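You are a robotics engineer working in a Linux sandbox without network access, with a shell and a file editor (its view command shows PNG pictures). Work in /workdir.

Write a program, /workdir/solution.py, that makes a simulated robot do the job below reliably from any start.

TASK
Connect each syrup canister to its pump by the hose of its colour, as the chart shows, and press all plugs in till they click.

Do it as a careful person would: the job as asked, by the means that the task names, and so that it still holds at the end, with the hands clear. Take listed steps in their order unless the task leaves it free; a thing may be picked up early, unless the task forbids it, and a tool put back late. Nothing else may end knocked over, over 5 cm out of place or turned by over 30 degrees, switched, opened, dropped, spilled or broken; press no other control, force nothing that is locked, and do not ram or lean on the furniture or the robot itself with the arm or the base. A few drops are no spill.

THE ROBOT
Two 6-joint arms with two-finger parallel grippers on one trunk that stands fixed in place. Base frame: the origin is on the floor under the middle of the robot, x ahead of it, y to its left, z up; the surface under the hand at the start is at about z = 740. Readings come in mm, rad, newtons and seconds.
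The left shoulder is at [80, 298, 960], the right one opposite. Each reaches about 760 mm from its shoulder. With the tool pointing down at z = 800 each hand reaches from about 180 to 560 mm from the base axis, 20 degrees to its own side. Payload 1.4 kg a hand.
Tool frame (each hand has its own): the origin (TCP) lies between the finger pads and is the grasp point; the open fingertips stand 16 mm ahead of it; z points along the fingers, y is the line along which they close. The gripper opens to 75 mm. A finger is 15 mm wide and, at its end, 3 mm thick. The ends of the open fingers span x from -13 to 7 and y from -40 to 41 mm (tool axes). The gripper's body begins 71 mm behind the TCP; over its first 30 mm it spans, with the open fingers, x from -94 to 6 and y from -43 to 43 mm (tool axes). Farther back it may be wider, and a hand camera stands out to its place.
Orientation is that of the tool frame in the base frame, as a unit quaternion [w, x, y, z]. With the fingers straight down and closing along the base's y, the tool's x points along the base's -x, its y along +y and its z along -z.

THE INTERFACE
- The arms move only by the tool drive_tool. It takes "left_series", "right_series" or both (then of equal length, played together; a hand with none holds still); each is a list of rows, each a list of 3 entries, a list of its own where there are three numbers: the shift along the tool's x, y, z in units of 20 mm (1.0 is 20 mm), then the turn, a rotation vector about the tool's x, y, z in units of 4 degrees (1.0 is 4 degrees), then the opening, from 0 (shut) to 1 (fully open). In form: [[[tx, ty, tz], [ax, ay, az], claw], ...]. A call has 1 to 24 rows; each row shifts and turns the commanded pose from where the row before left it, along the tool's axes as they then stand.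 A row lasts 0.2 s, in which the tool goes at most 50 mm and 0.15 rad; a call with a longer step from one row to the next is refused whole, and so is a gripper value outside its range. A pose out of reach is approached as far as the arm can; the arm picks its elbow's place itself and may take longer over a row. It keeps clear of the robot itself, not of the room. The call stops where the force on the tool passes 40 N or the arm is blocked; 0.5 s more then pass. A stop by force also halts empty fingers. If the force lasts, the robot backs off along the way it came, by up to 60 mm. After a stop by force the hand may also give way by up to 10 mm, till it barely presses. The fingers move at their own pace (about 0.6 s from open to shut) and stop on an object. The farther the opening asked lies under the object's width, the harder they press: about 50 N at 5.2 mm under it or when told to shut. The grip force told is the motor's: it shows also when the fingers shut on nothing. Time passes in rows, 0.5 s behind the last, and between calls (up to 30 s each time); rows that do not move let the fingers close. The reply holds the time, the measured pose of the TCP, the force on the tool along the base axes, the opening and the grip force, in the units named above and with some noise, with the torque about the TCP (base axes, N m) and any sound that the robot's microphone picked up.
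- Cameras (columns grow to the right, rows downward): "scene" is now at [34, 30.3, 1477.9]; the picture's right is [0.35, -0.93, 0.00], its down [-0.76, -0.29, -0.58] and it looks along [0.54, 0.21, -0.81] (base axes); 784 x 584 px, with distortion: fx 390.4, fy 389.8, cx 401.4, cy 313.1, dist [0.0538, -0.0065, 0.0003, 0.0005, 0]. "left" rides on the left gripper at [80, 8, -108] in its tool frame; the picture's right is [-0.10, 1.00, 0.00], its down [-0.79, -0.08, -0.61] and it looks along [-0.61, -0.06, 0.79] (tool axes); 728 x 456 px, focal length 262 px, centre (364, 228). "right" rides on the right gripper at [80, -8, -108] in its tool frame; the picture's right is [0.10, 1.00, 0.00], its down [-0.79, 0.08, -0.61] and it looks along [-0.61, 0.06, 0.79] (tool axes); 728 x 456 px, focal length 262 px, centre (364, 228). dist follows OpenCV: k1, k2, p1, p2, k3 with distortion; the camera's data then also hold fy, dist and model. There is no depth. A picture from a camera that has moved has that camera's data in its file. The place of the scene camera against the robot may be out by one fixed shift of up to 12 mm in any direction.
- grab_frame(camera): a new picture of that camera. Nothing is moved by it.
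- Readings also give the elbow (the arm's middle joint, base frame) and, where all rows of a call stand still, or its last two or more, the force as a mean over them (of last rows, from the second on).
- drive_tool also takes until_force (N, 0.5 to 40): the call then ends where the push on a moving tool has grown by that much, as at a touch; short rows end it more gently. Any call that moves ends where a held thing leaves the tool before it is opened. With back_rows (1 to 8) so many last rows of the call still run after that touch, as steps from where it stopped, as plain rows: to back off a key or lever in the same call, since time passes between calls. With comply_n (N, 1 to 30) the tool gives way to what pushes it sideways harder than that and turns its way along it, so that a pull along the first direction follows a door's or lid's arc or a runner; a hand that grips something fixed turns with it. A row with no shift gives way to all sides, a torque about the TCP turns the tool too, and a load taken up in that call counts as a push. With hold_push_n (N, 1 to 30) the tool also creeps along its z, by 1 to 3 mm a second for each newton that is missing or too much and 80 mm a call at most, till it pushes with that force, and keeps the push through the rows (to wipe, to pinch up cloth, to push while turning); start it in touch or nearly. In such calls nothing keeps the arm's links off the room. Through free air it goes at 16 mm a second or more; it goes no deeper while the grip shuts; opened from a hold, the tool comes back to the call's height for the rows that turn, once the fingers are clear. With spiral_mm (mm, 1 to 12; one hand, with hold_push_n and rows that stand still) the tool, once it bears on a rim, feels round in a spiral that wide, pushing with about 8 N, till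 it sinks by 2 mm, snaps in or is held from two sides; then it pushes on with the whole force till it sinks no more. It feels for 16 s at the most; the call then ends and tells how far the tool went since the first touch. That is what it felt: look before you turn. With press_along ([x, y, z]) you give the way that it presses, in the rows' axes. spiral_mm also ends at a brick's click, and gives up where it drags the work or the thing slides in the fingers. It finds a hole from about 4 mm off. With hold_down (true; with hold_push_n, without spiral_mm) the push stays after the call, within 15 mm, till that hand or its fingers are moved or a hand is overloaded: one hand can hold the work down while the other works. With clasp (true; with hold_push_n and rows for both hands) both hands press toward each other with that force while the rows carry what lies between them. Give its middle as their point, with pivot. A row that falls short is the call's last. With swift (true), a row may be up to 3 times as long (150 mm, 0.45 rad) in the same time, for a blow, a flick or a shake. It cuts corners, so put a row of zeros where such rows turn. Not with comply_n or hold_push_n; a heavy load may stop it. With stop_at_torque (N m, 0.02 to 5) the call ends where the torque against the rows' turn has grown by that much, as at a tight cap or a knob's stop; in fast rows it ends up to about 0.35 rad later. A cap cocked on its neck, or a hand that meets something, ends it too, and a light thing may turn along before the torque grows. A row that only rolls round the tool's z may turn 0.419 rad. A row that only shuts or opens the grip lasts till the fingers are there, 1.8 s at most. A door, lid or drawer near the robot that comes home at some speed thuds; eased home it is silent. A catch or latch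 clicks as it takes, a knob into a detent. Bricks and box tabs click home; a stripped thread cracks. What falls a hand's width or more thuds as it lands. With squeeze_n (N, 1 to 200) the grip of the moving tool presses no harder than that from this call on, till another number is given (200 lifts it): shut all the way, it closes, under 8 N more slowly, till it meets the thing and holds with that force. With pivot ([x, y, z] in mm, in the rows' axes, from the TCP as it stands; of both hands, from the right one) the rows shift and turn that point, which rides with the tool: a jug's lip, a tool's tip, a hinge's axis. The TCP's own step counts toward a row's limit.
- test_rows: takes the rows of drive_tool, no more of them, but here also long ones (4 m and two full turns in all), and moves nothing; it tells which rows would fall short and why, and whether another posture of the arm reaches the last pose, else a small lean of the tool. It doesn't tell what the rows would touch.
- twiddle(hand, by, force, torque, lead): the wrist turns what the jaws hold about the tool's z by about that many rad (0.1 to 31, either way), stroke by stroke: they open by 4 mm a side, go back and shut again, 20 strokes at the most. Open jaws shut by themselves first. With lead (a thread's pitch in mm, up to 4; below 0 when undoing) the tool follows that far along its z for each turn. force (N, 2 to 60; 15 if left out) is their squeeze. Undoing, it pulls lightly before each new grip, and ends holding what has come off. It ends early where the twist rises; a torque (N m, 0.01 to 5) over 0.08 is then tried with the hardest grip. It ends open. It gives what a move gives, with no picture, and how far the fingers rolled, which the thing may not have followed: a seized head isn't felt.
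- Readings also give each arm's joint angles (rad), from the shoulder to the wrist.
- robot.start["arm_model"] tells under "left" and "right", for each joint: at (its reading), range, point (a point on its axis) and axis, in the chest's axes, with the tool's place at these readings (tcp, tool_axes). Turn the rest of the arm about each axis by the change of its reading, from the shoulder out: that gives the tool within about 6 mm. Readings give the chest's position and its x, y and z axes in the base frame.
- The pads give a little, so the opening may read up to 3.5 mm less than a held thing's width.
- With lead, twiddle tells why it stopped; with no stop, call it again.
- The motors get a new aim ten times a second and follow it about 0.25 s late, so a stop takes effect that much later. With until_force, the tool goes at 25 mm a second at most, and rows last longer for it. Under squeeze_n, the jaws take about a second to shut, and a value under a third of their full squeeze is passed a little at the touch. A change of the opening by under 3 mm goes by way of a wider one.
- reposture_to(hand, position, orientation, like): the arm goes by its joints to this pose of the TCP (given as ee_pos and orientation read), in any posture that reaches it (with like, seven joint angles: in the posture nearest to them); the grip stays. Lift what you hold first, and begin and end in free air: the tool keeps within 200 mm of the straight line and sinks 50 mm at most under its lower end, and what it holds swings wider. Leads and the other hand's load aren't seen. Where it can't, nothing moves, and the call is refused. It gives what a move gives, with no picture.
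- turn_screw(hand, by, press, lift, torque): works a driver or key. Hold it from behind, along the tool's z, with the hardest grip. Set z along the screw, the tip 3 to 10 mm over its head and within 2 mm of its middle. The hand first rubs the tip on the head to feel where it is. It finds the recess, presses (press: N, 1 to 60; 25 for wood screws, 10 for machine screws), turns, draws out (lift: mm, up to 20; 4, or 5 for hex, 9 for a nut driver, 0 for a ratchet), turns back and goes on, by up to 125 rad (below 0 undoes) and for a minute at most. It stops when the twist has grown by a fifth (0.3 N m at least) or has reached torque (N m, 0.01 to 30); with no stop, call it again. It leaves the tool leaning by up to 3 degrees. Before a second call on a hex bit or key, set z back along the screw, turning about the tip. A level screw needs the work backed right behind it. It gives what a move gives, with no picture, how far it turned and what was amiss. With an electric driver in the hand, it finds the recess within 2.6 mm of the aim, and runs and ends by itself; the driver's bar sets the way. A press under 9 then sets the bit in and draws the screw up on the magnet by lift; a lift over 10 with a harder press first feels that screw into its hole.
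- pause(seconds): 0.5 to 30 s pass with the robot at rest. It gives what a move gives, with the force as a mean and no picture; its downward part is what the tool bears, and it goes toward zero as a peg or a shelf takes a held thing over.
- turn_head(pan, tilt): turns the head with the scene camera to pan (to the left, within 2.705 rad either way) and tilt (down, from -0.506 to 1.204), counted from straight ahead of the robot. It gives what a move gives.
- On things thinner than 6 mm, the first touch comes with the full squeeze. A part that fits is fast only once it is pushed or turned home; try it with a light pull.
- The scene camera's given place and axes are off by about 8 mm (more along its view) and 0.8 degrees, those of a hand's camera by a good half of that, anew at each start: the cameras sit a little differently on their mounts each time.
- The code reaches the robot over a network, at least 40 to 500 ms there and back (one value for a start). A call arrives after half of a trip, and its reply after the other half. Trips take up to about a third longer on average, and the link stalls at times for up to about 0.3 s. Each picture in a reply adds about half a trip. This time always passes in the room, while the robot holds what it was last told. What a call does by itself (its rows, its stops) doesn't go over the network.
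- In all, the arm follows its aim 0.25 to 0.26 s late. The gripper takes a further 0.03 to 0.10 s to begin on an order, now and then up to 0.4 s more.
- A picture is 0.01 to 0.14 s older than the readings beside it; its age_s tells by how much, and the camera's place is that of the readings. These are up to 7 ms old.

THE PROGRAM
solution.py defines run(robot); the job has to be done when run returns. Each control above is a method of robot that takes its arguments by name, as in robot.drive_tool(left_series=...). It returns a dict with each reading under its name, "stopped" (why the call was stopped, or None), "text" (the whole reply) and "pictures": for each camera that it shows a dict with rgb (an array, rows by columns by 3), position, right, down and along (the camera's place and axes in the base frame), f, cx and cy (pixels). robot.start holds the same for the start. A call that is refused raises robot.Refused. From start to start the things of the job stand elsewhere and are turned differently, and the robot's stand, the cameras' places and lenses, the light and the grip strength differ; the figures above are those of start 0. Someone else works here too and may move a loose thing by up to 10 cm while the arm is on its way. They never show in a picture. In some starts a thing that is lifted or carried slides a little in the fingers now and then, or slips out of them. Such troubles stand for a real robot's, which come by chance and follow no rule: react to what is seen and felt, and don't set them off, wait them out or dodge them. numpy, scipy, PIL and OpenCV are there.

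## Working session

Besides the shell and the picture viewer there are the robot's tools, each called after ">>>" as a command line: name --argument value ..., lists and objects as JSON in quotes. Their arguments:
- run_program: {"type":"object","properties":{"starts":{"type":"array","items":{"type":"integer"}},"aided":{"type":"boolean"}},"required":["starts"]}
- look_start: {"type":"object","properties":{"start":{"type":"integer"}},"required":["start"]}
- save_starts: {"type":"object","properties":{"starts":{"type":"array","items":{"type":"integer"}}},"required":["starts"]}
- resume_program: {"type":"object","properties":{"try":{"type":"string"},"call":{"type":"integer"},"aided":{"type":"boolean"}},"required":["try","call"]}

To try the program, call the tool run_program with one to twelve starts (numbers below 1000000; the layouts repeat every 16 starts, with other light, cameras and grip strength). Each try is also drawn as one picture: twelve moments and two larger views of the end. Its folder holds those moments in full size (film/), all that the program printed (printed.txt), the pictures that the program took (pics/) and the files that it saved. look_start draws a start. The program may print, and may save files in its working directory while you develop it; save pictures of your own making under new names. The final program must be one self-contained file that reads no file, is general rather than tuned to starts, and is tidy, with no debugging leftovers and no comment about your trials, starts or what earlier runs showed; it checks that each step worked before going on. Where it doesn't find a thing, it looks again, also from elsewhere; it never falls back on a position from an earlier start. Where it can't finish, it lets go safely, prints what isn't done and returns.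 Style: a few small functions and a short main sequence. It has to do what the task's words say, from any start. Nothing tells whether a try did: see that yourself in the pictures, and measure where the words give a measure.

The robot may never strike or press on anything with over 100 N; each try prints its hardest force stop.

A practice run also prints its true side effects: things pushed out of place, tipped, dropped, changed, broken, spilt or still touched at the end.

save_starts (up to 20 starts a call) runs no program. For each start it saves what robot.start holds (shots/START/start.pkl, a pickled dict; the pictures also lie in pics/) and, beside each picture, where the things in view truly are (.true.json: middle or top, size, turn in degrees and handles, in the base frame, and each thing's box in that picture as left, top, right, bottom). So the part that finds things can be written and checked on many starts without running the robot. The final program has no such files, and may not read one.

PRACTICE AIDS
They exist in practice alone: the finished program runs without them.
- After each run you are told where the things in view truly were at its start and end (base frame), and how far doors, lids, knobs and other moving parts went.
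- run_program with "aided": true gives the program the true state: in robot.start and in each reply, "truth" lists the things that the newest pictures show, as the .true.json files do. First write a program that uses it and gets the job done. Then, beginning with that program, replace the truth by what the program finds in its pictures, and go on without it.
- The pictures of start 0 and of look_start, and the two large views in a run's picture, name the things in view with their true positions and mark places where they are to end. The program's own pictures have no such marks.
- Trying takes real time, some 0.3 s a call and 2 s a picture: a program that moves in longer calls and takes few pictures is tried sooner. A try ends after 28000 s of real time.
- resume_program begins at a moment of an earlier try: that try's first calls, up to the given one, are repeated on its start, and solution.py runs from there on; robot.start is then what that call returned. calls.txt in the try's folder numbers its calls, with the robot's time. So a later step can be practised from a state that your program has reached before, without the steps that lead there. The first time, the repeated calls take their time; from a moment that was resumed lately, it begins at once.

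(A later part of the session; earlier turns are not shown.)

View /tmp/m.png

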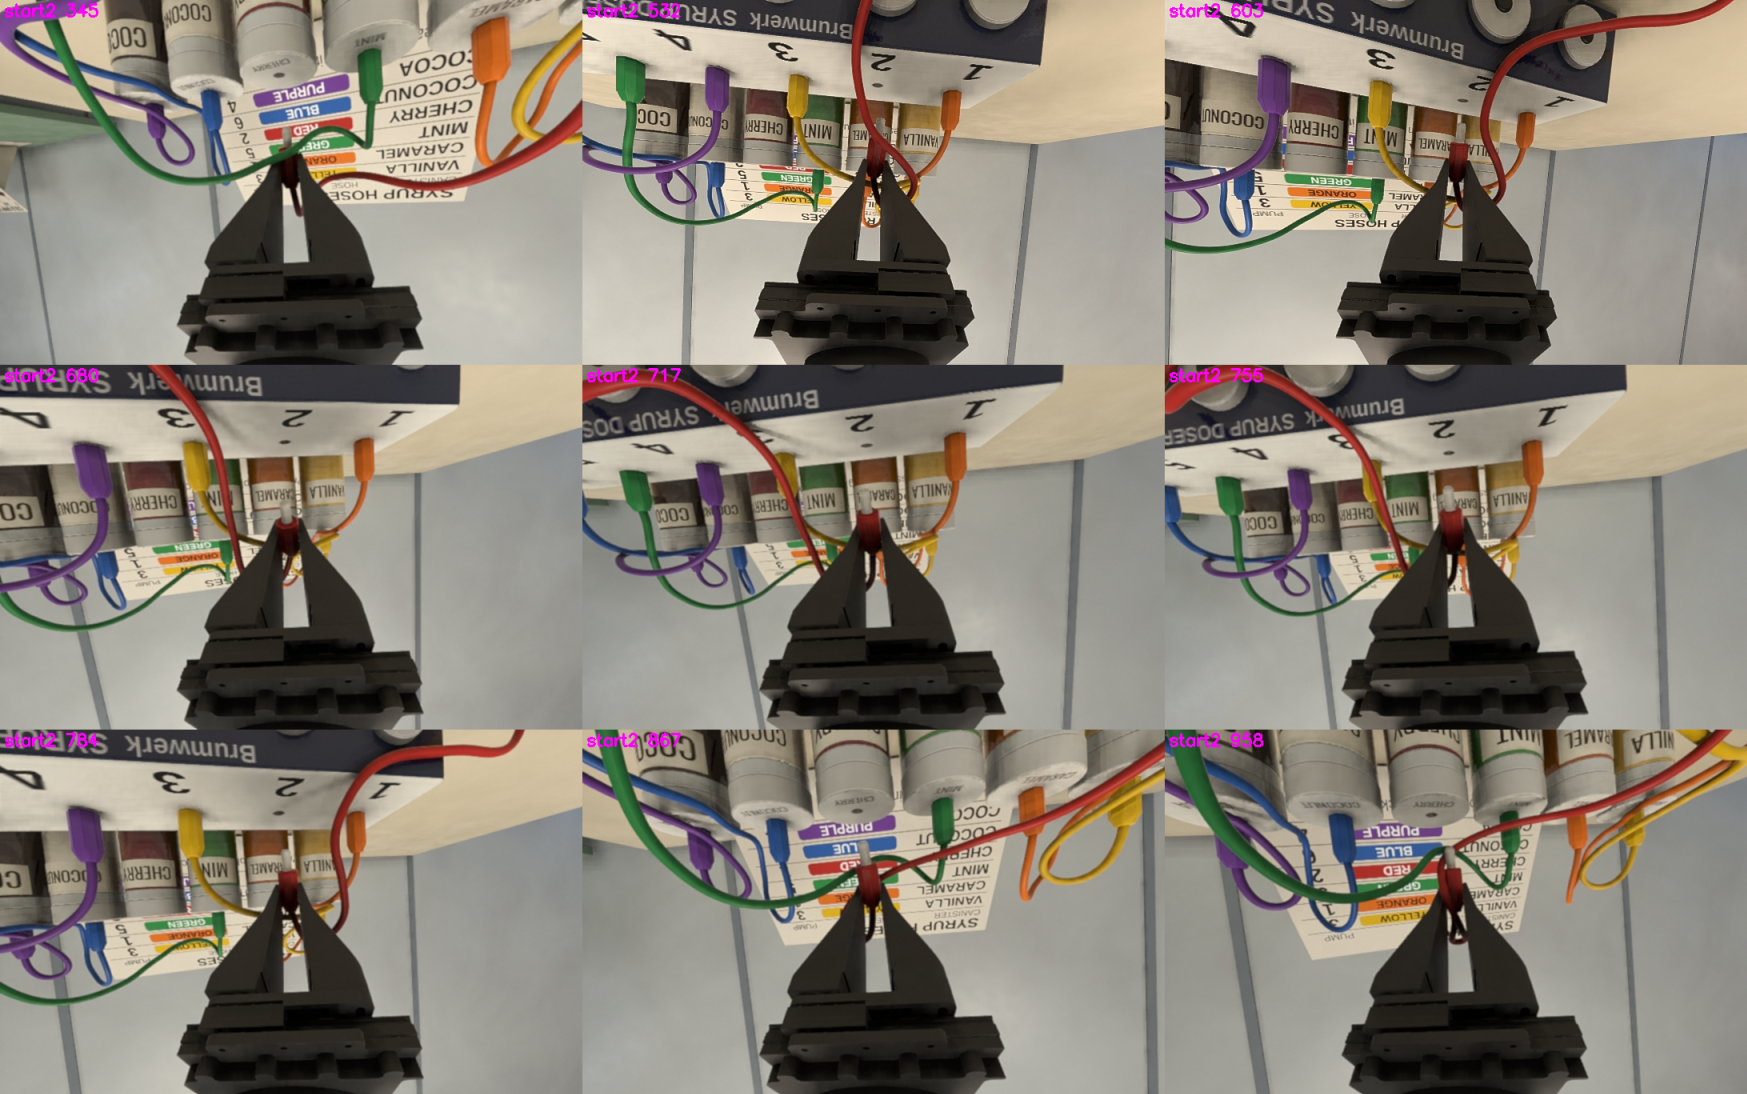

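```bash
cd /workdir/dev; wc -l s*.py; cat s1_geometry.py s2_calibration.py
```

```text
  188 s1_geometry.py
  253 s2_calibration.py
  309 s3_vision.py
  381 s4_planning.py
  134 s5_arm.py
  553 s6_job.py
 1818 total
"""Connects six syrup canisters to their pumps with the coloured hoses that the chart names.

Lengths are in mm and angles in rad. Poses are 4 x 4 matrices in the base frame.
"""
import functools
import itertools
from collections import namedtuple

import cv2
import numpy as np
from scipy.optimize import least_squares, linear_sum_assignment
from scipy.spatial.transform import Rotation

SIDES = ("left", "right")
UP = np.array([0.0, 0.0, 1.0])

# The doser, in its own frame: the origin lies on its top amid the pump sockets, x away from the robot.
ROW = 56.0 * (2.5 - np.arange(6))
MARKS = np.array([[x, y, z] for x, z in ((0, 0), (90.8, 63.7), (-50, -33.7)) for y in ROW])
MARK_NORMALS = np.array([UP] * 12 + [[-1, 0, 0]] * 6)
DOSER_HEIGHT = 60.0
NOMINAL_TABLE = 740.0

# A plug, along its axis from its middle.
PLUG_BACK, GRIP_BACK, GRIP_FRONT, PIN_TIP = -21.5, -14.5, 7.5, 20.5
GRIP_RADIUS, PIN_RADIUS, HOSE_RADIUS = 6.2, 2.8, 2.5
PIN_LENGTH = PIN_TIP - GRIP_FRONT

STIFFNESS = np.array([80.0, 80, 80, 10, 10, 10])  # of the joints, in N m per rad


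class Trouble(Exception):
    """A step did not work."""


# ---------------------------------------------------------------- geometry

def unit(v):
    return np.asarray(v, float) / np.linalg.norm(v)


def turn(vector):
    return cv2.Rodrigues(np.asarray(vector, float))[0]


def turn_vector(R):
    return Rotation.from_matrix(R).as_rotvec()


def heading(angle):
    return np.array([np.cos(angle), np.sin(angle), 0.0])


def pose(R, p):
    T = np.eye(4)
    T[:3, :3], T[:3, 3] = R, p
    return T


def pose_from_axes(axes, p):
    return pose(Rotation.from_matrix(np.column_stack(axes)).as_matrix(), p)


def frame(z, x, p):
    """The pose at p with its z axis along z and its x axis as near to x as can be."""
    z = unit(z)
    x = unit(x - z * np.dot(x, z))
    return pose(np.column_stack([x, np.cross(z, x), z]), p)


def shifted(T, by):
    return pose(T[:3, :3], T[:3, 3] + by)


def invert(T):
    return pose(T[:3, :3].T, -T[:3, :3].T @ T[:3, 3])


def apply(T, points):
    return np.asarray(points, float) @ T[:3, :3].T + T[:3, 3]


def gap(A, B):
    """The distance and the angle between two poses."""
    cosine = (np.trace(A[:3, :3].T @ B[:3, :3]) - 1) / 2
    return np.linalg.norm(A[:3, 3] - B[:3, 3]), np.arccos(np.clip(cosine, -1, 1))


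class Linkage:
    """The kinematics of one arm."""

    def __init__(self, start, side):
        model, joints = start["arm_model"][side], [0, 1, 3, 4, 5, 6]
        chest = np.array(start["chest position"])
        self.q0 = np.array(model["at"])[joints]
        self.low, self.high = np.array(model["range"])[joints].T
        self.points = np.array(model["point"])[joints] + chest
        self.axes = np.array([unit(a) for a in np.array(model["axis"])[joints]])
        self.tool0 = pose_from_axes(model["tool_axes"], model["tcp"] + chest)
        T, P, A = self.chain(np.array([0, 0, 1, 1, 1, 0]) * np.pi / 2)
        self.sign = A[0, 2].round()
        self.base = np.array([P[0, 0], P[0, 1], P[1, 2]])
        self.shoulder, self.upper = P[1, 0] - P[0, 0], P[2, 2] - P[1, 2]
        self.fore, self.link = (P[3] - P[2])[[0, 2]], P[3, 2] - P[4, 2]
        self.wrist = apply(invert(T), [P[5, 0], P[5, 1], P[4, 2]])

    def chain(self, q):
        """The tool's pose, a point on each joint's axis, and these axes."""
        R, p, points, axes = np.eye(3), np.zeros(3), [], []
        for point, axis, angle in zip(self.points, self.axes, q - self.q0):
            points.append(R @ point + p)
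            axes.append(R @ axis)
            R = R @ turn(axis * angle)
            p = points[-1] - R @ point
        return pose(R, p) @ self.tool0, np.array(points), np.array(axes)

    def tool(self, q):
        return self.chain(q)[0]

    def jacobian(self, q, point):
        """How a point in the tool's frame moves with each joint."""
        T, P, A = self.chain(q)
        return np.cross(A, apply(T, point) - P).T

    def solve(self, T):
        """The joint angles of a tool pose, elbow up, or None if it is too far."""
        W = apply(T, self.wrist) - self.base
        azimuth = np.arctan2(W[1], W[0])
        R = turn(-azimuth * UP) @ T[:3, :3]
        lean, pitch = np.arcsin(np.clip(R[1, 2], -1, 1)), np.arctan2(-R[0, 2], -R[2, 2])
        x = (turn([0, pitch, 0]) @ turn([lean, 0, 0])).T @ R[:, 0]
        out = np.hypot(W[0], W[1]) - self.shoulder + self.link * np.sin(pitch)
        rise, fore = W[2] + self.link * np.cos(pitch), np.hypot(*self.fore)
        cosine = (out ** 2 + rise ** 2 - self.upper ** 2 - fore ** 2) / (2 * self.upper * fore)
        if abs(cosine) > 1:
            return None
        bend = np.arccos(cosine)
        q2 = np.arctan2(out, rise) - np.arctan2(fore * np.sin(bend), self.upper + fore * np.cos(bend))
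        q3 = bend + np.arctan2(self.fore[1], self.fore[0])
        return np.array([self.sign * azimuth, q2, q3, pitch + np.pi - q2 - q3,
                         np.pi / 2 - self.sign * lean, -self.sign * np.arctan2(-x[1], -x[0])])

    def key(self, q):
        """A posture as the TCP's place, the sum of the three pitch joints and the last two angles."""
        return np.r_[self.tool(q)[:3, 3], q[1:4].sum(), q[4:]]

    def key_for(self, T):
        """The key that comes nearest to a tool pose, even if that is out of reach."""
        wrist = apply(T, self.wrist)
        q = self.solve(shifted(T, self.base + 300 * unit((wrist - self.base) * [1, 1, 0]) - wrist))
        return np.r_[T[:3, 3], q[1:4].sum(), np.clip(q[4:], self.low[4:] + 0.15, self.high[4:] - 0.15)]

    def reach(self, q, key):
        """The posture of a key, sought from q on, or None. The wrist pitches only as far as it can, and a place that
        is too far is drawn in."""
        q, point = np.r_[q[:4], key[4:]], key[:3]
        for _ in range(20):
            pitch = key[3] - q[1] - q[2]
            q[3] = np.clip(pitch, self.low[3] + 0.05, self.high[3] - 0.05)
            T, P, A = self.chain(q)
            if q[2] < 0.62:
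                point = point - 10 * unit((point - self.base) * [1, 1, 0])
            elif np.linalg.norm(point - T[:3, 3]) < 1:
                return q
            J = np.cross(A, T[:3, 3] - P).T
            step = np.linalg.lstsq(J[:, :3] - np.outer(J[:, 3], [0, 1, 1]) * (q[3] == pitch), point - T[:3, 3], rcond=None)[0]
            q[:3] += step / max(1, abs(step).max() / 0.3)
            q[2] = max(q[2], 0.6)
        return None

    def margin(self, q):
        """How far the joints stay from their limits and from a straight elbow."""
        return -1.0 if q is None else min((q - self.low).min(), (self.high - q).min(), q[2] - 0.5)

    def give(self, q, held, force):
        """How far the soft joints yield when a held plug presses along its pin. Beyond 9 N it also pushes ahead, which
        relieves the wrist."""
        push = (self.tool(q) @ held)[:3, :3] @ [max(0, force - 9), 0, force]
        return self.jacobian(q, apply(held, PIN_TIP * UP)).T @ push / 1000 / STIFFNESS

    def weight(self, q):
        """A rough figure for the torque of the arm's weight on each joint, in N m."""
        T, P, A = self.chain(q)
        wrist = apply(T, self.wrist)
        centres = np.array([(P[1] + P[2]) / 2, (P[2] + P[3]) / 2, (P[3] + wrist) / 2, wrist, apply(T, [-38, 0, -90])])
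        carried = np.triu(np.ones((6, 6)))[:, 1:] * [1.2, 0.9, 0.45, 0.4, 0.8]
        moment = carried @ centres - carried.sum(1)[:, None] * P
        return (np.cross(moment, -0.00981 * UP) * A).sum(1)
from s1_geometry import *

# ---------------------------------------------------------------- cameras and their calibration

class Shot:
    """A picture without distortion. Its camera truly stands at T, and is read to stand at read."""

    def __init__(self, camera, picture, play=0.0):
        self.camera, self.play = camera, play
        self.rgb, self.f = np.ascontiguousarray(picture["rgb"]), picture["f"]
        self.centre = np.array([picture["cx"], picture["cy"]])
        if "dist" in picture:
            K = np.array([[self.f, 0, self.centre[0]], [0, self.f, self.centre[1]], [0, 0, 1]])
            lens = K * [1, picture["fy"] / self.f, 1]
            self.rgb = cv2.undistort(self.rgb, lens, np.array(picture["dist"], float), None, K)
        self.read = pose_from_axes([picture[k] for k in ("right", "down", "along")], picture["position"])
        self.T = self.read
        self.marks, self.pixels = [], np.zeros((0, 2))
        self.colours = None

    def project(self, points, T=None):
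        Q = apply(invert(self.T if T is None else T), points)
        return Q[..., :2] / np.maximum(Q[..., 2:], 1) * self.f + self.centre

    def rays(self, pixels):
        """The lines of sight, scaled to a depth of 1 mm."""
        flat = (np.asarray(pixels) - self.centre) / self.f
        return flat @ self.T[:3, :2].T + self.T[:3, 2]

    def depth_at(self, pixels, z):
        """The depth at which the lines of sight come down to the height z."""
        return (self.T[2, 3] - z) / np.maximum(-self.rays(pixels)[..., 2], 1e-6)

    def on_plane(self, pixels, z):
        return self.T[:3, 3] + self.rays(pixels) * self.depth_at(pixels, z)[..., None]

    def sample(self, points):
        """The picture's colours at a grid of points."""
        return cv2.remap(self.rgb, self.project(points).astype(np.float32), None, cv2.INTER_LINEAR)

    def inside(self, pixels, border=4):
        return np.all((pixels > border) & (pixels < np.array(self.rgb.shape[1::-1]) - border), axis=-1)

    def sensitivity(self, points, T):
        """How the pixels of points change as the camera at T shifts and turns about the base axes."""
        arms = points - T[:3, 3]
        Q = arms @ T[:3, :3]
        rows = (T[:3, :2].T - (Q[:, :2] / Q[:, 2:])[:, :, None] * T[:3, 2]) * (self.f / Q[:, 2])[:, None, None]
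        return np.concatenate([-rows, np.cross(rows, arms[:, None])], axis=2)


def nudged(T, twist):
    return pose(turn(twist[3:]) @ T[:3, :3], T[:3, 3] + twist[:3])


def dark_spots(rgb):
    """The middles of small dark patches on a light ground."""
    grey = cv2.GaussianBlur(rgb.astype(np.float32).mean(2), (0, 0), 0.6)
    ground = cv2.morphologyEx(grey, cv2.MORPH_CLOSE, cv2.getStructuringElement(cv2.MORPH_ELLIPSE, (27, 27)))
    dark = 1 - grey / np.maximum(ground, 1)
    count, labels, stats, _ = cv2.connectedComponentsWithStats(((dark > 0.35) & (ground > 70)).astype(np.uint8))
    spots = [[-1e4, -1e4]]
    for i, (x, y, w, h, area) in enumerate(stats):
        if 3 <= area <= 600 and area >= 0.5 * w * h and max(w, h) <= 34 and min(x, y) >= 3:
            window = np.s_[y - 2:y + h + 2, x - 2:x + w + 2]
            patch = cv2.dilate((labels[window] == i).astype(np.uint8), np.ones((3, 3)))
            m = cv2.moments(np.clip(dark[window] - 0.15, 0, 1) * patch)
            spots.append([x - 2 + m["m10"] / m["m00"], y - 2 + m["m01"] / m["m00"]])
    return np.array(spots)


def distances(a, b):
    return np.linalg.norm(a[:, None] - b[None], axis=-1)


def find_doser(shot):
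    """The doser's rough pose from its two rows of sockets in a scene picture."""
    spots = dark_spots(shot.rgb)
    places = shot.on_plane(spots, NOMINAL_TABLE + DOSER_HEIGHT)
    best, found = 6.5, None
    for a, b in zip(*np.nonzero(abs(distances(places, places) - 56) < 4)):
        along = places[a] - places[b]
        R = turn(np.arctan2(-along[0], along[1]) * UP)
        for mark in MARKS[:5] if along[1] > 40 else []:
            T = pose(R, places[a] - R @ mark)
            score = np.exp(-(distances(shot.project(apply(T, MARKS[:12])), spots).min(1) / 3) ** 2).sum()
            if score > best:
                best, found = score, T
    if found is None:
        raise Trouble("the doser is not seen")
    return found


def fingertip_pixels(shots, expected):
    """Where the tips of the open fingers show; they are dark in all pictures of their hand."""
    brightest = np.sort([s.rgb.mean(2) for s in shots], axis=0)[-2].astype(np.float32)
    tips = []
    for u, v in expected.astype(int):
        window = cv2.resize(brightest[v - 30:v + 30, u - 30:u + 30], None, fx=4, fy=4)
        dark = window < (np.percentile(window, 5) + np.percentile(window, 80)) / 2
        _, labels, stats, _ = cv2.connectedComponentsWithStats(dark.astype(np.uint8))
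        rows, columns = np.nonzero(labels == 1 + stats[1:, 4].argmax())
        top = rows < rows.min() + 10
        tips.append(np.array([columns[top].mean() - 1.5, rows[top].mean() - 1.5]) / 4 + [u - 30, v - 30])
    return np.array(tips)


class Calibration:
    """Fits the doser's pose, the errors of the joints and those of the camera mounts to all pictures."""

    MOUNT = {"scene": slice(4, 10), "left": slice(10, 16), "right": slice(28, 34)}
    OFFSET = {"left": slice(16, 22), "right": slice(34, 40)}
    SAG = {"left": slice(22, 28), "right": slice(40, 46)}
    SHAKE = np.diag([0.3] * 3 + [0.001] * 3) ** 2
    PIXEL = 0.2
    FINGERTIPS = np.array([[5.0, -39.0, 15.0], [5.0, 39.0, 15.0]])

    def __init__(self, start):
        self.linkage = {s: Linkage(start, s) for s in SIDES}
        self.mount = {s: invert(self.linkage[s].tool0) @ Shot(s, start["pictures"][s]).read for s in SIDES}
        arm = np.r_[np.zeros(12), np.radians([0, 0.04, 0.14, 0.25, 0.5, 0])]
        arm_spread = np.r_[3, 3, 7, [0.008] * 3, [0.03] * 6, np.radians([0.01, 0.04, 0.08, 0.2, 0.4, 0.3])]
        self.prior = np.r_[1e3, 0, NOMINAL_TABLE + DOSER_HEIGHT, np.zeros(7), arm, arm]
        self.spread = np.r_[25, 25, 5, 0.05, 10, 10, 15, [0.014] * 3, arm_spread, arm_spread]
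        self.x, self.covariance = self.prior.copy(), np.diag(self.spread ** 2)
        self.shots, self.fingertips, self.covered = [], {}, []

    def begin(self, doser):
        self.x[:4] = self.prior[:4] = np.r_[doser[:3, 3], turn_vector(doser[:3, :3])[2]]

    @property
    def doser(self):
        return pose(turn(self.x[3] * UP), self.x[:3])

    @property
    def table(self):
        return self.x[2] - DOSER_HEIGHT

    def joint_error(self, side, q, play=0.0):
        """What the joints truly have more than they read."""
        weight = self.linkage[side].weight(q)
        slack = np.radians([0, 0, 0, 0.09, 0.13, 0]) * np.tanh(weight / 0.1) + np.r_[play, np.zeros(5)]
        return self.x[self.OFFSET[side]] + self.x[self.SAG[side]] * weight + slack

    def mounted(self, camera, T):
        error = self.x[self.MOUNT[camera]]
        return T @ pose(turn(error[3:]), error[:3])

    def camera(self, name, read, play=0.0):
        """A camera's true pose, and how it moves against the doser with each fitted figure."""
        G = np.zeros((6, len(self.x)))
        if name == "scene":
            T = self.mounted(name, read)
        else:
            linkage = self.linkage[name]
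            q = linkage.solve(read @ invert(self.mount[name]))
            tool, P, A = linkage.chain(q + self.joint_error(name, q, play))
            T = self.mounted(name, tool @ self.mount[name])
            G[:, self.OFFSET[name]] = np.vstack([np.cross(A, T[:3, 3] - P).T, A.T])
            G[:, self.SAG[name]] = G[:, self.OFFSET[name]] * linkage.weight(q)
        G[:, self.MOUNT[name]] = np.kron(np.eye(2), T[:3, :3])
        G[:3, :3], G[:, 3] = -np.eye(3), -np.r_[np.cross(UP, T[:3, 3] - self.x[:3]), UP]
        return T, G

    def facing(self, T):
        """The uncovered marks that a camera at T faces."""
        sight = T[:3, 3] - apply(self.doser, MARKS)
        length = np.linalg.norm(sight, axis=1)
        steep = (sight * (MARK_NORMALS @ self.doser[:3, :3].T)).sum(1) > 0.17 * length
        return np.setdiff1d(np.nonzero(steep & (sight @ T[:3, 2] < -0.45 * length))[0], self.covered)

    def match(self, shot):
        """Tells which dark spot is which mark: each likely pair is grown by the next likeliest, and the best set wins."""
        T, G = self.camera(shot.camera, shot.read, shot.play)
        marks, spots = self.facing(T), dark_spots(shot.rgb)
        points, prior = apply(self.doser, MARKS[marks]), G @ self.covariance @ G.T + 4 * self.SHAKE

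        def surprise(twist, C):
            J = shot.sensitivity(points, nudged(T, twist))
            miss = spots[None] - shot.project(points, nudged(T, twist))[:, None]
            S = J @ C @ J.transpose(0, 2, 1) + 0.25 * np.eye(2)
            return np.einsum("msi,mij,msj->ms", miss, np.linalg.inv(S), miss), np.log(np.linalg.det(S))[:, None], J, miss

        def grow(pair):
            mine, theirs, twist, score = [], [], np.zeros(6), 0.0
            far, loose, J, miss = first
            while not mine or (far[pair] + loose[pair[0], 0] < 12 and pair[0] not in mine and pair[1] not in theirs):
                score += 12 - far[pair] - loose[pair[0], 0]
                mine, theirs = mine + [pair[0]], theirs + [pair[1]]
                H = J[mine].reshape(-1, 6)
                C = np.linalg.inv(np.linalg.inv(prior) + H.T @ H / 0.25)
                twist = C @ H.T @ (miss[mine, theirs].ravel() + H @ twist) / 0.25
                far, loose, J, miss = surprise(twist, C)
                far[mine], far[:, theirs] = np.inf, np.inf
                pair = np.unravel_index((far + loose).argmin(), far.shape)
            return score, mine, theirs

        if len(marks):
            first = surprise(np.zeros(6), prior)
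            seeds = sorted(map(tuple, np.argwhere(first[0] < 16)), key=lambda pair: first[0][pair])[:80]
            _, mine, theirs = max(map(grow, seeds), default=(0, [], []))
            shot.marks, shot.pixels = marks[mine], spots[theirs]

    def misfit(self, shot, T):
        """The covariance, the sensitivity and the residuals of a picture's marks; stray marks weigh less."""
        points = apply(self.doser, MARKS[shot.marks])
        J, e = shot.sensitivity(points, T).reshape(-1, 6), (shot.pixels - shot.project(points, T)).ravel()
        stray = e - J @ np.linalg.solve(J.T @ J + np.diag([1e-3] * 3 + [20] * 3), J.T @ e)
        return J @ self.SHAKE @ J.T + np.diag(self.PIXEL ** 2 + stray ** 2), J, e

    def refit(self, rounds=3):
        for _ in range(rounds):
            H = np.diag(self.spread ** -2)
            g = H @ (self.prior - self.x)
            for shot in self.shots:
                T, G = self.camera(shot.camera, shot.read, shot.play)
                S, J, e = self.misfit(shot, T)
                W = np.linalg.solve(S, J @ G).T
                H, g = H + W @ J @ G, g + W @ e
            for side, (shot, pixels) in self.fingertips.items():
                T, part = self.mounted(side, self.mount[side]), self.MOUNT[side]
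                J = shot.sensitivity(self.FINGERTIPS, T).reshape(-1, 6) @ np.kron(np.eye(2), T[:3, :3]) / 0.5
                H[part, part] += J.T @ J
                g[part] += J.T @ (pixels - shot.project(self.FINGERTIPS, T)).ravel() / 0.5
            self.covariance = np.linalg.inv(H)
            self.x += self.covariance @ g

    def place(self, shot):
        """Sets a picture's true pose and gives the shift that its own marks add to the model."""
        T, _ = self.camera(shot.camera, shot.read, shot.play)
        shot.T = T
        if len(shot.marks):
            S, J, e = self.misfit(shot, T)
            shot.T = nudged(T, self.SHAKE @ J.T @ np.linalg.solve(S, e))
        shot.correction = shot.T @ invert(T)

    def learn(self, shot):
        """Adds a picture. A camera's first one must show both ends of the row, so that no socket is mistaken."""
        self.match(shot)
        known = any(s.camera == shot.camera for s in self.shots)
        good = len(shot.marks) >= 3 if known else len(shot.marks) >= 8 and {0, 5} <= {m % 6 for m in shot.marks}
        if good:
            self.shots.append(shot)
            self.refit(2)
        elif not known:
            shot.marks = []
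        self.place(shot)
        return good

    def learn_fingertips(self, side, shots):
        expected = shots[0].project(self.FINGERTIPS, self.mount[side])
        self.fingertips[side] = shots[0], fingertip_pixels(shots, expected)
        self.refit()
```

```bash
cd /workdir/dev; cat s3_vision.py
```

```text
from s2_calibration import *

# ---------------------------------------------------------------- hoses and plugs in pictures

# Each colour's range of hue in degrees, and the saturation at which a pixel is half covered by it.
HUES = {"red": (345, 374, 0.42), "orange": (14, 36, 0.47), "yellow": (36, 62, 0.45),
        "green": (85, 165, 0.24), "blue": (198, 242, 0.24), "purple": (250, 325, 0.22)}

# Boxes in the doser's frame, as their lowest and highest corners.
HOUSING = np.array([[-51, -172, -60], [36, 172, 0]])
CANISTERS = np.array([[64, -166, -60], [117, 166, 64]])
RACK = np.array([[36, -195, -60], [135, 195, -45]])

Plug = namedtuple("Plug", "centre pin quality")


def sight_hits(shot, pixels, doser, box):
    """The depth at which each line of sight enters a box of the doser, or infinity."""
    origin, rays = apply(invert(doser), shot.T[:3, 3]), shot.rays(pixels) @ doser[:3, :3] + 1e-9
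    ends = (box[:, None] - origin) / rays
    entry = np.maximum(ends.min(0).max(1), 0)
    return np.where(entry < ends.max(0).min(1), entry, np.inf)


def colour_cover(rgb):
    """For each colour, how much of each pixel it covers."""
    hue, saturation, value = cv2.split(cv2.cvtColor(rgb.astype(np.float32), cv2.COLOR_RGB2HSV))
    vivid = np.clip((saturation * value - 12) / 10, 0, 1)
    return {colour: np.clip((saturation - half) / 0.25 + 0.5, 0, 1) * vivid * ((hue - low) % 360 < high - low)
            for colour, (low, high, half) in HUES.items()}


def sort_colours(shot, doser, table_outline, bars):
    """Notes where a picture shows hoses, and where it cannot tell: on dark parts and on other coloured things."""
    shot.colours, shot.unclear = colour_cover(shot.rgb), shot.rgb.max(2) < 75
    for colour, cover in shot.colours.items():
        rows, columns = np.nonzero(cover)
        pixels = np.c_[columns, rows]
        spots = shot.on_plane(pixels, doser[2, 3] - DOSER_HEIGHT)
        other = (room_on_table(table_outline, spots) < -60) | (sight_hits(shot, pixels, doser, bars) < np.inf)
        for box in (CANISTERS, HOUSING - [[0, 0, 0], [0, 0, 1]])[:2 if colour == "blue" else 1]:
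            other |= sight_hits(shot, pixels, doser, box + [[-2], [2]]) < np.inf
        shot.unclear[rows, columns] |= other | (cover[rows, columns] > 0.3)
        cover[rows[other], columns[other]] = 0


def find_table(shot, doser):
    """The table top's edges, as rows (a, b, c) with a x + b y + c the distance inward."""
    x, y = np.mgrid[0:1000:5, -1200:1200:5]
    top = shot.sample(np.stack([x, y, np.full(x.shape, doser[2, 3] - DOSER_HEIGHT)], -1)) + 1.0
    ahead = (abs(x - doser[0, 3] + 100) < 30) & (abs(y - doser[1, 3]) < 150)
    ratio = top / np.median(top[ahead], axis=0)
    alike = (ratio.min(2) > 0.55) & (np.ptp(ratio, axis=2) < 0.09)
    _, labels = cv2.connectedComponents(cv2.morphologyEx(alike.astype(np.uint8), cv2.MORPH_OPEN, np.ones((3, 3))))
    parts = [k for k in np.unique(labels[(abs(x - doser[0, 3] + 20) < 90) & (abs(y - doser[1, 3]) < 400)]) if k]
    surface = np.isin(labels, parts)
    corners = cv2.convexHull(np.c_[x[surface], y[surface]].astype(np.int32))
    corners = cv2.approxPolyDP(corners, 8, True)[:, 0].astype(float)
    inward = np.array([unit(d) for d in np.roll(corners, -1, 0) - corners]) @ [[0, 1], [-1, 0]]
    return np.c_[inward, -(inward * corners).sum(1)]


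def room_on_table(outline, points):
    return (np.asarray(points)[..., :2] @ outline[:, :2].T + outline[:, 2]).min(-1)


RING = np.array([[np.cos(a), np.sin(a)] for a in np.arange(24) * np.pi / 12])
PLUG_SHAPES = [[(GRIP_FRONT, GRIP_RADIUS), (GRIP_BACK, GRIP_RADIUS), (PLUG_BACK, 3.0)],
               [(PLUG_BACK, HOSE_RADIUS), (PLUG_BACK - 6, HOSE_RADIUS)],
               [(GRIP_FRONT, PIN_RADIUS), (PIN_TIP, PIN_RADIUS)]]


def beyond_outline(shot, centre, pin, pixels):
    """How many pixels each pixel lies outside the coloured part of a plug and the start of its hose."""
    sight = centre + GRIP_FRONT * pin - shot.T[:3, 3]
    across = unit(np.cross(pin, sight))
    ring = RING @ [across, np.cross(pin, across)]
    side = unit(np.diff(shot.project([centre, centre + across]), axis=0)[0])
    normals = RING @ [side, [-side[1], side[0]]]
    reach = normals @ pixels.T
    grip, hose, steel = ((reach - (normals @ shot.project(np.vstack([centre + s * pin + r * ring for s, r in shape])).T)
                          .max(1, keepdims=True)).max(0) for shape in PLUG_SHAPES)
    return np.maximum(np.minimum(grip, hose), -steel if sight @ pin < 0 else -np.inf)


def pin_direction(yaw, dip):
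    return heading(yaw) * np.cos(dip) - UP * np.sin(dip)


def resting_height(dip):
    """How high a plug's middle is when it touches the table with its pin dipped so far."""
    return max(s * np.sin(dip) + r * abs(np.cos(dip))
               for s, r in ((PIN_TIP, PIN_RADIUS), (GRIP_FRONT, 6.5), (GRIP_BACK, 6.5)))


class Patch:
    """The pixels of a picture round a plug."""

    def __init__(self, shot, colour, centre):
        self.shot, self.scale = shot, shot.f / max((centre - shot.T[:3, 3]) @ shot.T[:3, 2], 40)
        size = 36 * self.scale * np.linalg.norm(shot.rays(shot.project(centre)))
        self.step = int(size / 28) + 1
        offsets = np.arange(-int(size), int(size) + 1, self.step)
        grid = np.stack(np.meshgrid(offsets, offsets), -1).reshape(-1, 2)
        pixels = (shot.project(centre).astype(int) + grid)[np.hypot(*grid.T) < size]
        pixels = pixels[shot.inside(pixels, 1)]
        at = pixels[:, 1], pixels[:, 0]
        own, unclear, rgb = shot.colours[colour][at], shot.unclear[at], shot.rgb[at].astype(float)
        core, ground = own > 0.7 * own.max(initial=0.1), (own == 0) & ~unclear
        telling = (own > 0.1) | ~unclear
        if core.sum() > 3 and ground.sum() > 3:
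            parts = np.linalg.lstsq(np.c_[np.median(rgb[core], 0), np.median(rgb[ground], 0)], rgb.T, rcond=None)[0]
            own = np.clip((parts[0] / np.maximum(parts.sum(0), 0.1) - 0.5) * 1.5 + 0.5, 0, 1)
        self.pixels, self.cover = pixels[telling], own[telling]

    def outside(self, centre, pin, slip=(0, 0, 0)):
        return beyond_outline(self.shot, centre, pin, self.pixels + np.array(slip[:2]) * self.scale) - slip[2] * self.scale

    def misfit(self, *plug):
        return 0.5 - 0.5 * np.tanh(self.outside(*plug) / (0.7 + 0.3 * self.step)) - self.cover

    def quality(self, *plug):
        """1 where the colour fills the plug's outline and nothing near it, 0 or less where they differ."""
        outside = self.outside(*plug)
        area = 380 * (self.scale / self.step) ** 2
        wrong = (self.misfit(*plug)[outside < 6 * self.scale] ** 2).sum()
        return (self.cover[outside < 0].sum() - wrong) / max((outside < 0).sum(), 0.6 * area)


def fit_plug(shots, colour, guess, table):
    """The plug's pose that best explains its outline in the pictures, resting on the table if they allow that."""
    patches = [Patch(s, colour, guess.centre) for s in shots]
    slips = np.array([[4, 4, 0.8] if s.camera == "scene" and len(shots) > 1 else [0.4, 0.4, 0.4] for s in shots])

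    def residuals(x):
        pin, own = pin_direction(*x[3:5]), x[5:].reshape(-1, 3)
        lift = (x[2] - table - resting_height(x[4])) / 0.5
        rest = lift if len(shots) == 1 else np.sign(lift) * np.sqrt(8 * np.log1p(lift ** 2 / 8))
        lean = np.sign(x[4]) * np.sqrt(2 * np.log1p((x[4] / 0.08) ** 2)) + min(x[4], 0) / 0.1
        return np.concatenate([p.misfit(x[:3], pin, s) for p, s in zip(patches, own)] + [(own / slips).ravel(), [rest, lean]])

    x = np.r_[guess.centre, np.arctan2(guess.pin[1], guess.pin[0]), -np.arcsin(guess.pin[2]), np.zeros(slips.size)]
    x = least_squares(residuals, x, x_scale=np.r_[1, 1, 1, 0.08, 0.08, slips.ravel()], max_nfev=25, ftol=1e-4).x
    pin = pin_direction(*x[3:5])
    return Plug(x[:3], pin, np.mean([p.quality(x[:3], pin, s) for p, s in zip(patches, x[5:].reshape(-1, 3))]))


def triangulate(shots, plugs):
    """The plug that looks in each of two pictures as the plug found there does."""
    eyes = [shot.T[:3, 3] for shot in shots]
    sights = [unit(plug.centre - eye) for plug, eye in zip(plugs, eyes)]
    across = [np.eye(3) - np.outer(sight, sight) for sight in sights]
    centre = np.linalg.solve(sum(across) + 0.01 * np.eye(3), sum(A @ eye for A, eye in zip(across, eyes)) + 0.01 * plugs[1].centre)
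    pin = np.cross(*(unit(np.cross(sight, plug.pin)) for sight, plug in zip(sights, plugs)))
    return Plug(centre, unit(pin * np.sign(pin @ across[1] @ plugs[1].pin) + 0.05 * plugs[1].pin), 0)


def thick_spots(shot, colour, doser):
    """The pixels at which a hose of this colour is as thick as a plug, each with the height of what lies behind it."""
    mask = cv2.resize(shot.colours[colour], None, fx=2, fy=2) > 0.45
    radius = cv2.distanceTransform(mask.astype(np.uint8), cv2.DIST_L2, 5) / 2
    rows, columns = np.nonzero((radius > 1) & (radius >= cv2.dilate(radius, np.ones((5, 5)))))
    pixels = np.c_[columns, rows] / 2 - 0.25
    depths = np.minimum(shot.depth_at(pixels, doser[2, 3] - DOSER_HEIGHT + 7),
                        sight_hits(shot, pixels, doser, HOUSING + [[0, 0, 0], [0, 0, 7]]))
    grounds, size = shot.T[2, 3] + depths * shot.rays(pixels)[:, 2] - 7, radius[rows, columns] * depths / shot.f
    found = []
    for i in np.argsort(abs(size - 7)):
        if 4.0 < size[i] < 12 and all(np.linalg.norm(pixels[i] - p) > 2.5 * radius[rows[i], columns[i]] for p, _ in found):
            found.append((pixels[i], grounds[i]))
    return found


def guess_plug(shot, colour, pixel, table):
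    """The best fit in one picture of a plug that shows at this pixel."""
    patch, guesses = Patch(shot, colour, shot.on_plane(pixel, table + 10)), []
    for dip in (0, 0.8):
        middle = shot.on_plane(pixel, table + resting_height(dip) + 3.5 * np.sin(dip))
        pins = [pin_direction(yaw, dip) for yaw in np.arange(16) * np.pi / 8]
        costs = [(patch.misfit(middle + 3.5 * pin, pin) ** 2).sum() for pin in pins]
        pin = pins[np.argmin(costs)]
        guesses.append((min(costs) * (1 + dip / 4), Plug(middle + 3.5 * pin, pin, 0)))
    plug = fit_plug([shot], colour, min(guesses, key=lambda g: g[0])[1], table)
    other = fit_plug([shot], colour, flipped(plug, table), table)
    return max(plug, other, key=lambda p: p.quality)


def flipped(plug, table):
    pin = unit(plug.pin * [-1, -1, 0])
    return Plug(np.r_[(plug.centre - 5 * plug.pin + 5 * pin)[:2], table + 6.5], pin, 0)


def find_plugs(shot, colour, doser, sockets, near=None):
    """The plugs of a colour in a picture, best first, but for those that stand in these sockets."""
    spots = thick_spots(shot, colour, doser)
    for number in sockets:
        standing = apply(doser, MARKS[number] + np.outer(np.linspace(3, 30, 10), UP))
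        reach = 9 * shot.f / np.linalg.norm(standing[0] - shot.T[:3, 3])
        spots = [s for s in spots if distances(shot.project(standing), s[0][None]).min() > reach]
    if near is not None:
        spots.sort(key=lambda s: np.linalg.norm(shot.on_plane(s[0], s[1] + 7) - near))
    plugs = []
    for plug in sorted((guess_plug(shot, colour, *spot) for spot in spots[:5]), key=lambda p: -p.quality):
        if plug.quality > 0.45 and all(np.linalg.norm(plug.centre - p.centre) > 20 for p in plugs):
            plugs.append(plug)
    return plugs


def protrusion(shot, colour, place):
    """How much farther along its pin a held plug sticks out than it would at a place: its colour ends there."""
    pin, eye, along = place[:3, 2], shot.T[:3, 3] - place[:3, 3], np.arange(-8, 12, 0.25)
    line = place[:3, 3] + GRIP_RADIUS * unit(eye - pin * (eye @ pin)) + np.outer(GRIP_FRONT + along, pin)
    score = np.cumsum(colour_cover(shot.sample(line[None]))[colour][0] - 0.5)
    return along[score.argmax()] if 0 < score.max() > score[-1] else 0.0


def lies_under(shot, colour):
    """Whether another hose crosses over this one, and so parts its colour in the picture."""
    _, labels, stats, _ = cv2.connectedComponentsWithStats((shot.colours[colour] > 0.35).astype(np.uint8))
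    disc = cv2.getStructuringElement(cv2.MORPH_ELLIPSE, (13, 13))
    near = sum(cv2.dilate((labels == k).astype(np.uint8), disc) for k in np.nonzero(stats[:, 4] > 35)[0][1:])
    return any(((near > 1) & (cover > 0.5)).any() for other, cover in shot.colours.items() if other != colour)


def stands_in(shot, colour, socket, spots):
    """Whether a plug may stand in a socket: it does not if the dark hole shows with none of its colour over it."""
    cover = colour_cover(shot.sample(socket + np.outer(np.linspace(4, 20, 9), UP)[None]))[colour]
    return cover.mean() > 0.4 or np.linalg.norm(spots - shot.project(socket), axis=1).min() > 1.5


# ---------------------------------------------------------------- the chart

CHART_LEAN, BAR_HEIGHTS = np.radians(29), 135.5 - 26.6 * np.arange(6)
LID_NAMES, PUMP_DIGITS = MARKS[6:12] - [14.7, 0, 0], MARKS[:6] - [31, 0, 0]
FLAT = np.array([[0, -1, 0], [-1, 0, 0], [0, 0, -1]])  # the axes of print on the doser's top: along, down and into it


def find_bars(shot, sheet):
    """For each colour, how well a bar of it shows on a sheet, and the pixel at its middle."""
    x, y = np.meshgrid(np.arange(-270, 271, 1.5), np.arange(-170, 171, 1.5))
    points, bars = apply(sheet, np.stack([x, y, 0 * x], -1)), {}
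    for colour, cover in colour_cover(shot.sample(points)).items():
        cover = cv2.GaussianBlur(cover.astype(np.float32), (0, 0), 6, sigmaY=1)
        fill = 2 * cv2.blur(cover, (97, 15)) - 2.2 * cv2.blur(cover, (113, 29))
        bars[colour] = fill.max(), shot.project(points.reshape(-1, 3)[fill.argmax()])
    return bars


def chart_rows(shot, doser):
    """The frame of each colour's row on the chart, from the top: amid its bar, with x along it and y down the sheet."""
    sheets = [doser @ pose(turn(yaw * UP) @ turn([0, CHART_LEAN - np.pi / 2, 0]) @ FLAT, [283, 0, BAR_HEIGHTS.mean()])
              for yaw in np.radians(np.arange(-20, 21))]
    sheet, bars = max(((s, find_bars(shot, s)) for s in sheets), key=lambda o: sum(fill for fill, _ in o[1].values()))
    if min(fill for fill, _ in bars.values()) < 0.3:
        raise Trouble("the chart's coloured bars are not all seen")
    order = sorted(bars, key=lambda colour: -unit(shot.rays(bars[colour][1]))[2])
    return {c: pose(sheet[:3, :3], shot.on_plane(bars[c][1], doser[2, 3] + z)) for c, z in zip(order, BAR_HEIGHTS)}


def chart_box(rows, doser, low, high, margin):
    """The box in the doser's frame round a rectangle of the sheet, which is counted from the lowest bar."""
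    corners = apply(invert(doser) @ list(rows.values())[-1], [[x, y, 0] for x in (low[0], high[0]) for y in (low[1], high[1])])
    return np.array([corners.min(0) - margin, corners.max(0) + margin])


def lettering(shot, T, size, scale=(1, 1)):
    """The dark print round the origin of a frame, in a picture of that size whose pixels are scale mm wide and high."""
    x, y = np.meshgrid(*((np.arange(n) - n / 2) * step for n, step in zip(size, scale)))
    grey = cv2.GaussianBlur(shot.sample(apply(T, np.stack([x, y, 0 * x], -1))).mean(2).astype(np.float32), (0, 0), 0.8)
    ink = 1 - grey / np.maximum(cv2.morphologyEx(grey, cv2.MORPH_CLOSE, np.ones((15, 15))), 1)
    return np.maximum(ink - np.percentile(ink, 15, axis=1, keepdims=True) - 0.02, 0).astype(np.float32)


def likeness(a, b):
    """How well two letterings agree, in outline and in their strokes, where they agree best."""
    def strokes(ink):
        ink = np.pad(ink, ((6, 6), (20, 20)))
        return ink - 0.8 * cv2.GaussianBlur(ink, (0, 0), 4)

    wide = np.pad(strokes(a), ((6, 6), (50, 50)))
    others = [strokes(cv2.resize(b, None, fx=stretch, fy=1)) for stretch in (0.96, 0.98, 1, 1.02, 1.04)]
    return max(cv2.matchTemplate(wide, other, cv2.TM_CCORR).max() / (np.linalg.norm(wide) * np.linalg.norm(other) + 1e-9) for other in others)


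def pair_up(scores):
    """The column that goes with each row, and by how much every other pairing falls behind."""
    def best(barred=None):
        table = scores.copy()
        if barred:
            table[barred] = -1e3
        pairs = linear_sum_assignment(table, maximize=True)
        return table[pairs].sum(), pairs[1]

    total, columns = best()
    return columns, total - max(best(pair)[0] for pair in enumerate(columns))


def compare_digits(shot, rows, doser):
    """How like each row's pump number is to the number before each pump socket."""
    printed = [lettering(shot, doser @ pose(FLAT, p), (40, 28), (0.9, 0.9)) for p in PUMP_DIGITS]
    listed = [lettering(shot, T @ pose(np.eye(3), [116, 0, 0]), (44, 28)) for T in rows.values()]
    return np.array([[likeness(a, b) for b in printed] for a in listed])


def compare_names(shot, rows, doser, close_up, lids):
    """How like each row's syrup is to the name on each of these lids."""
    printed = [lettering(close_up, doser @ pose(FLAT, p), (150, 26), (0.233, 0.34)) for p in LID_NAMES[lids]]
    listed = [lettering(shot, T @ pose(np.eye(3), [-162, 0, 0]), (152, 26)) for T in rows.values()]
    return np.array([[likeness(a, b) for b in printed] for a in listed])
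```

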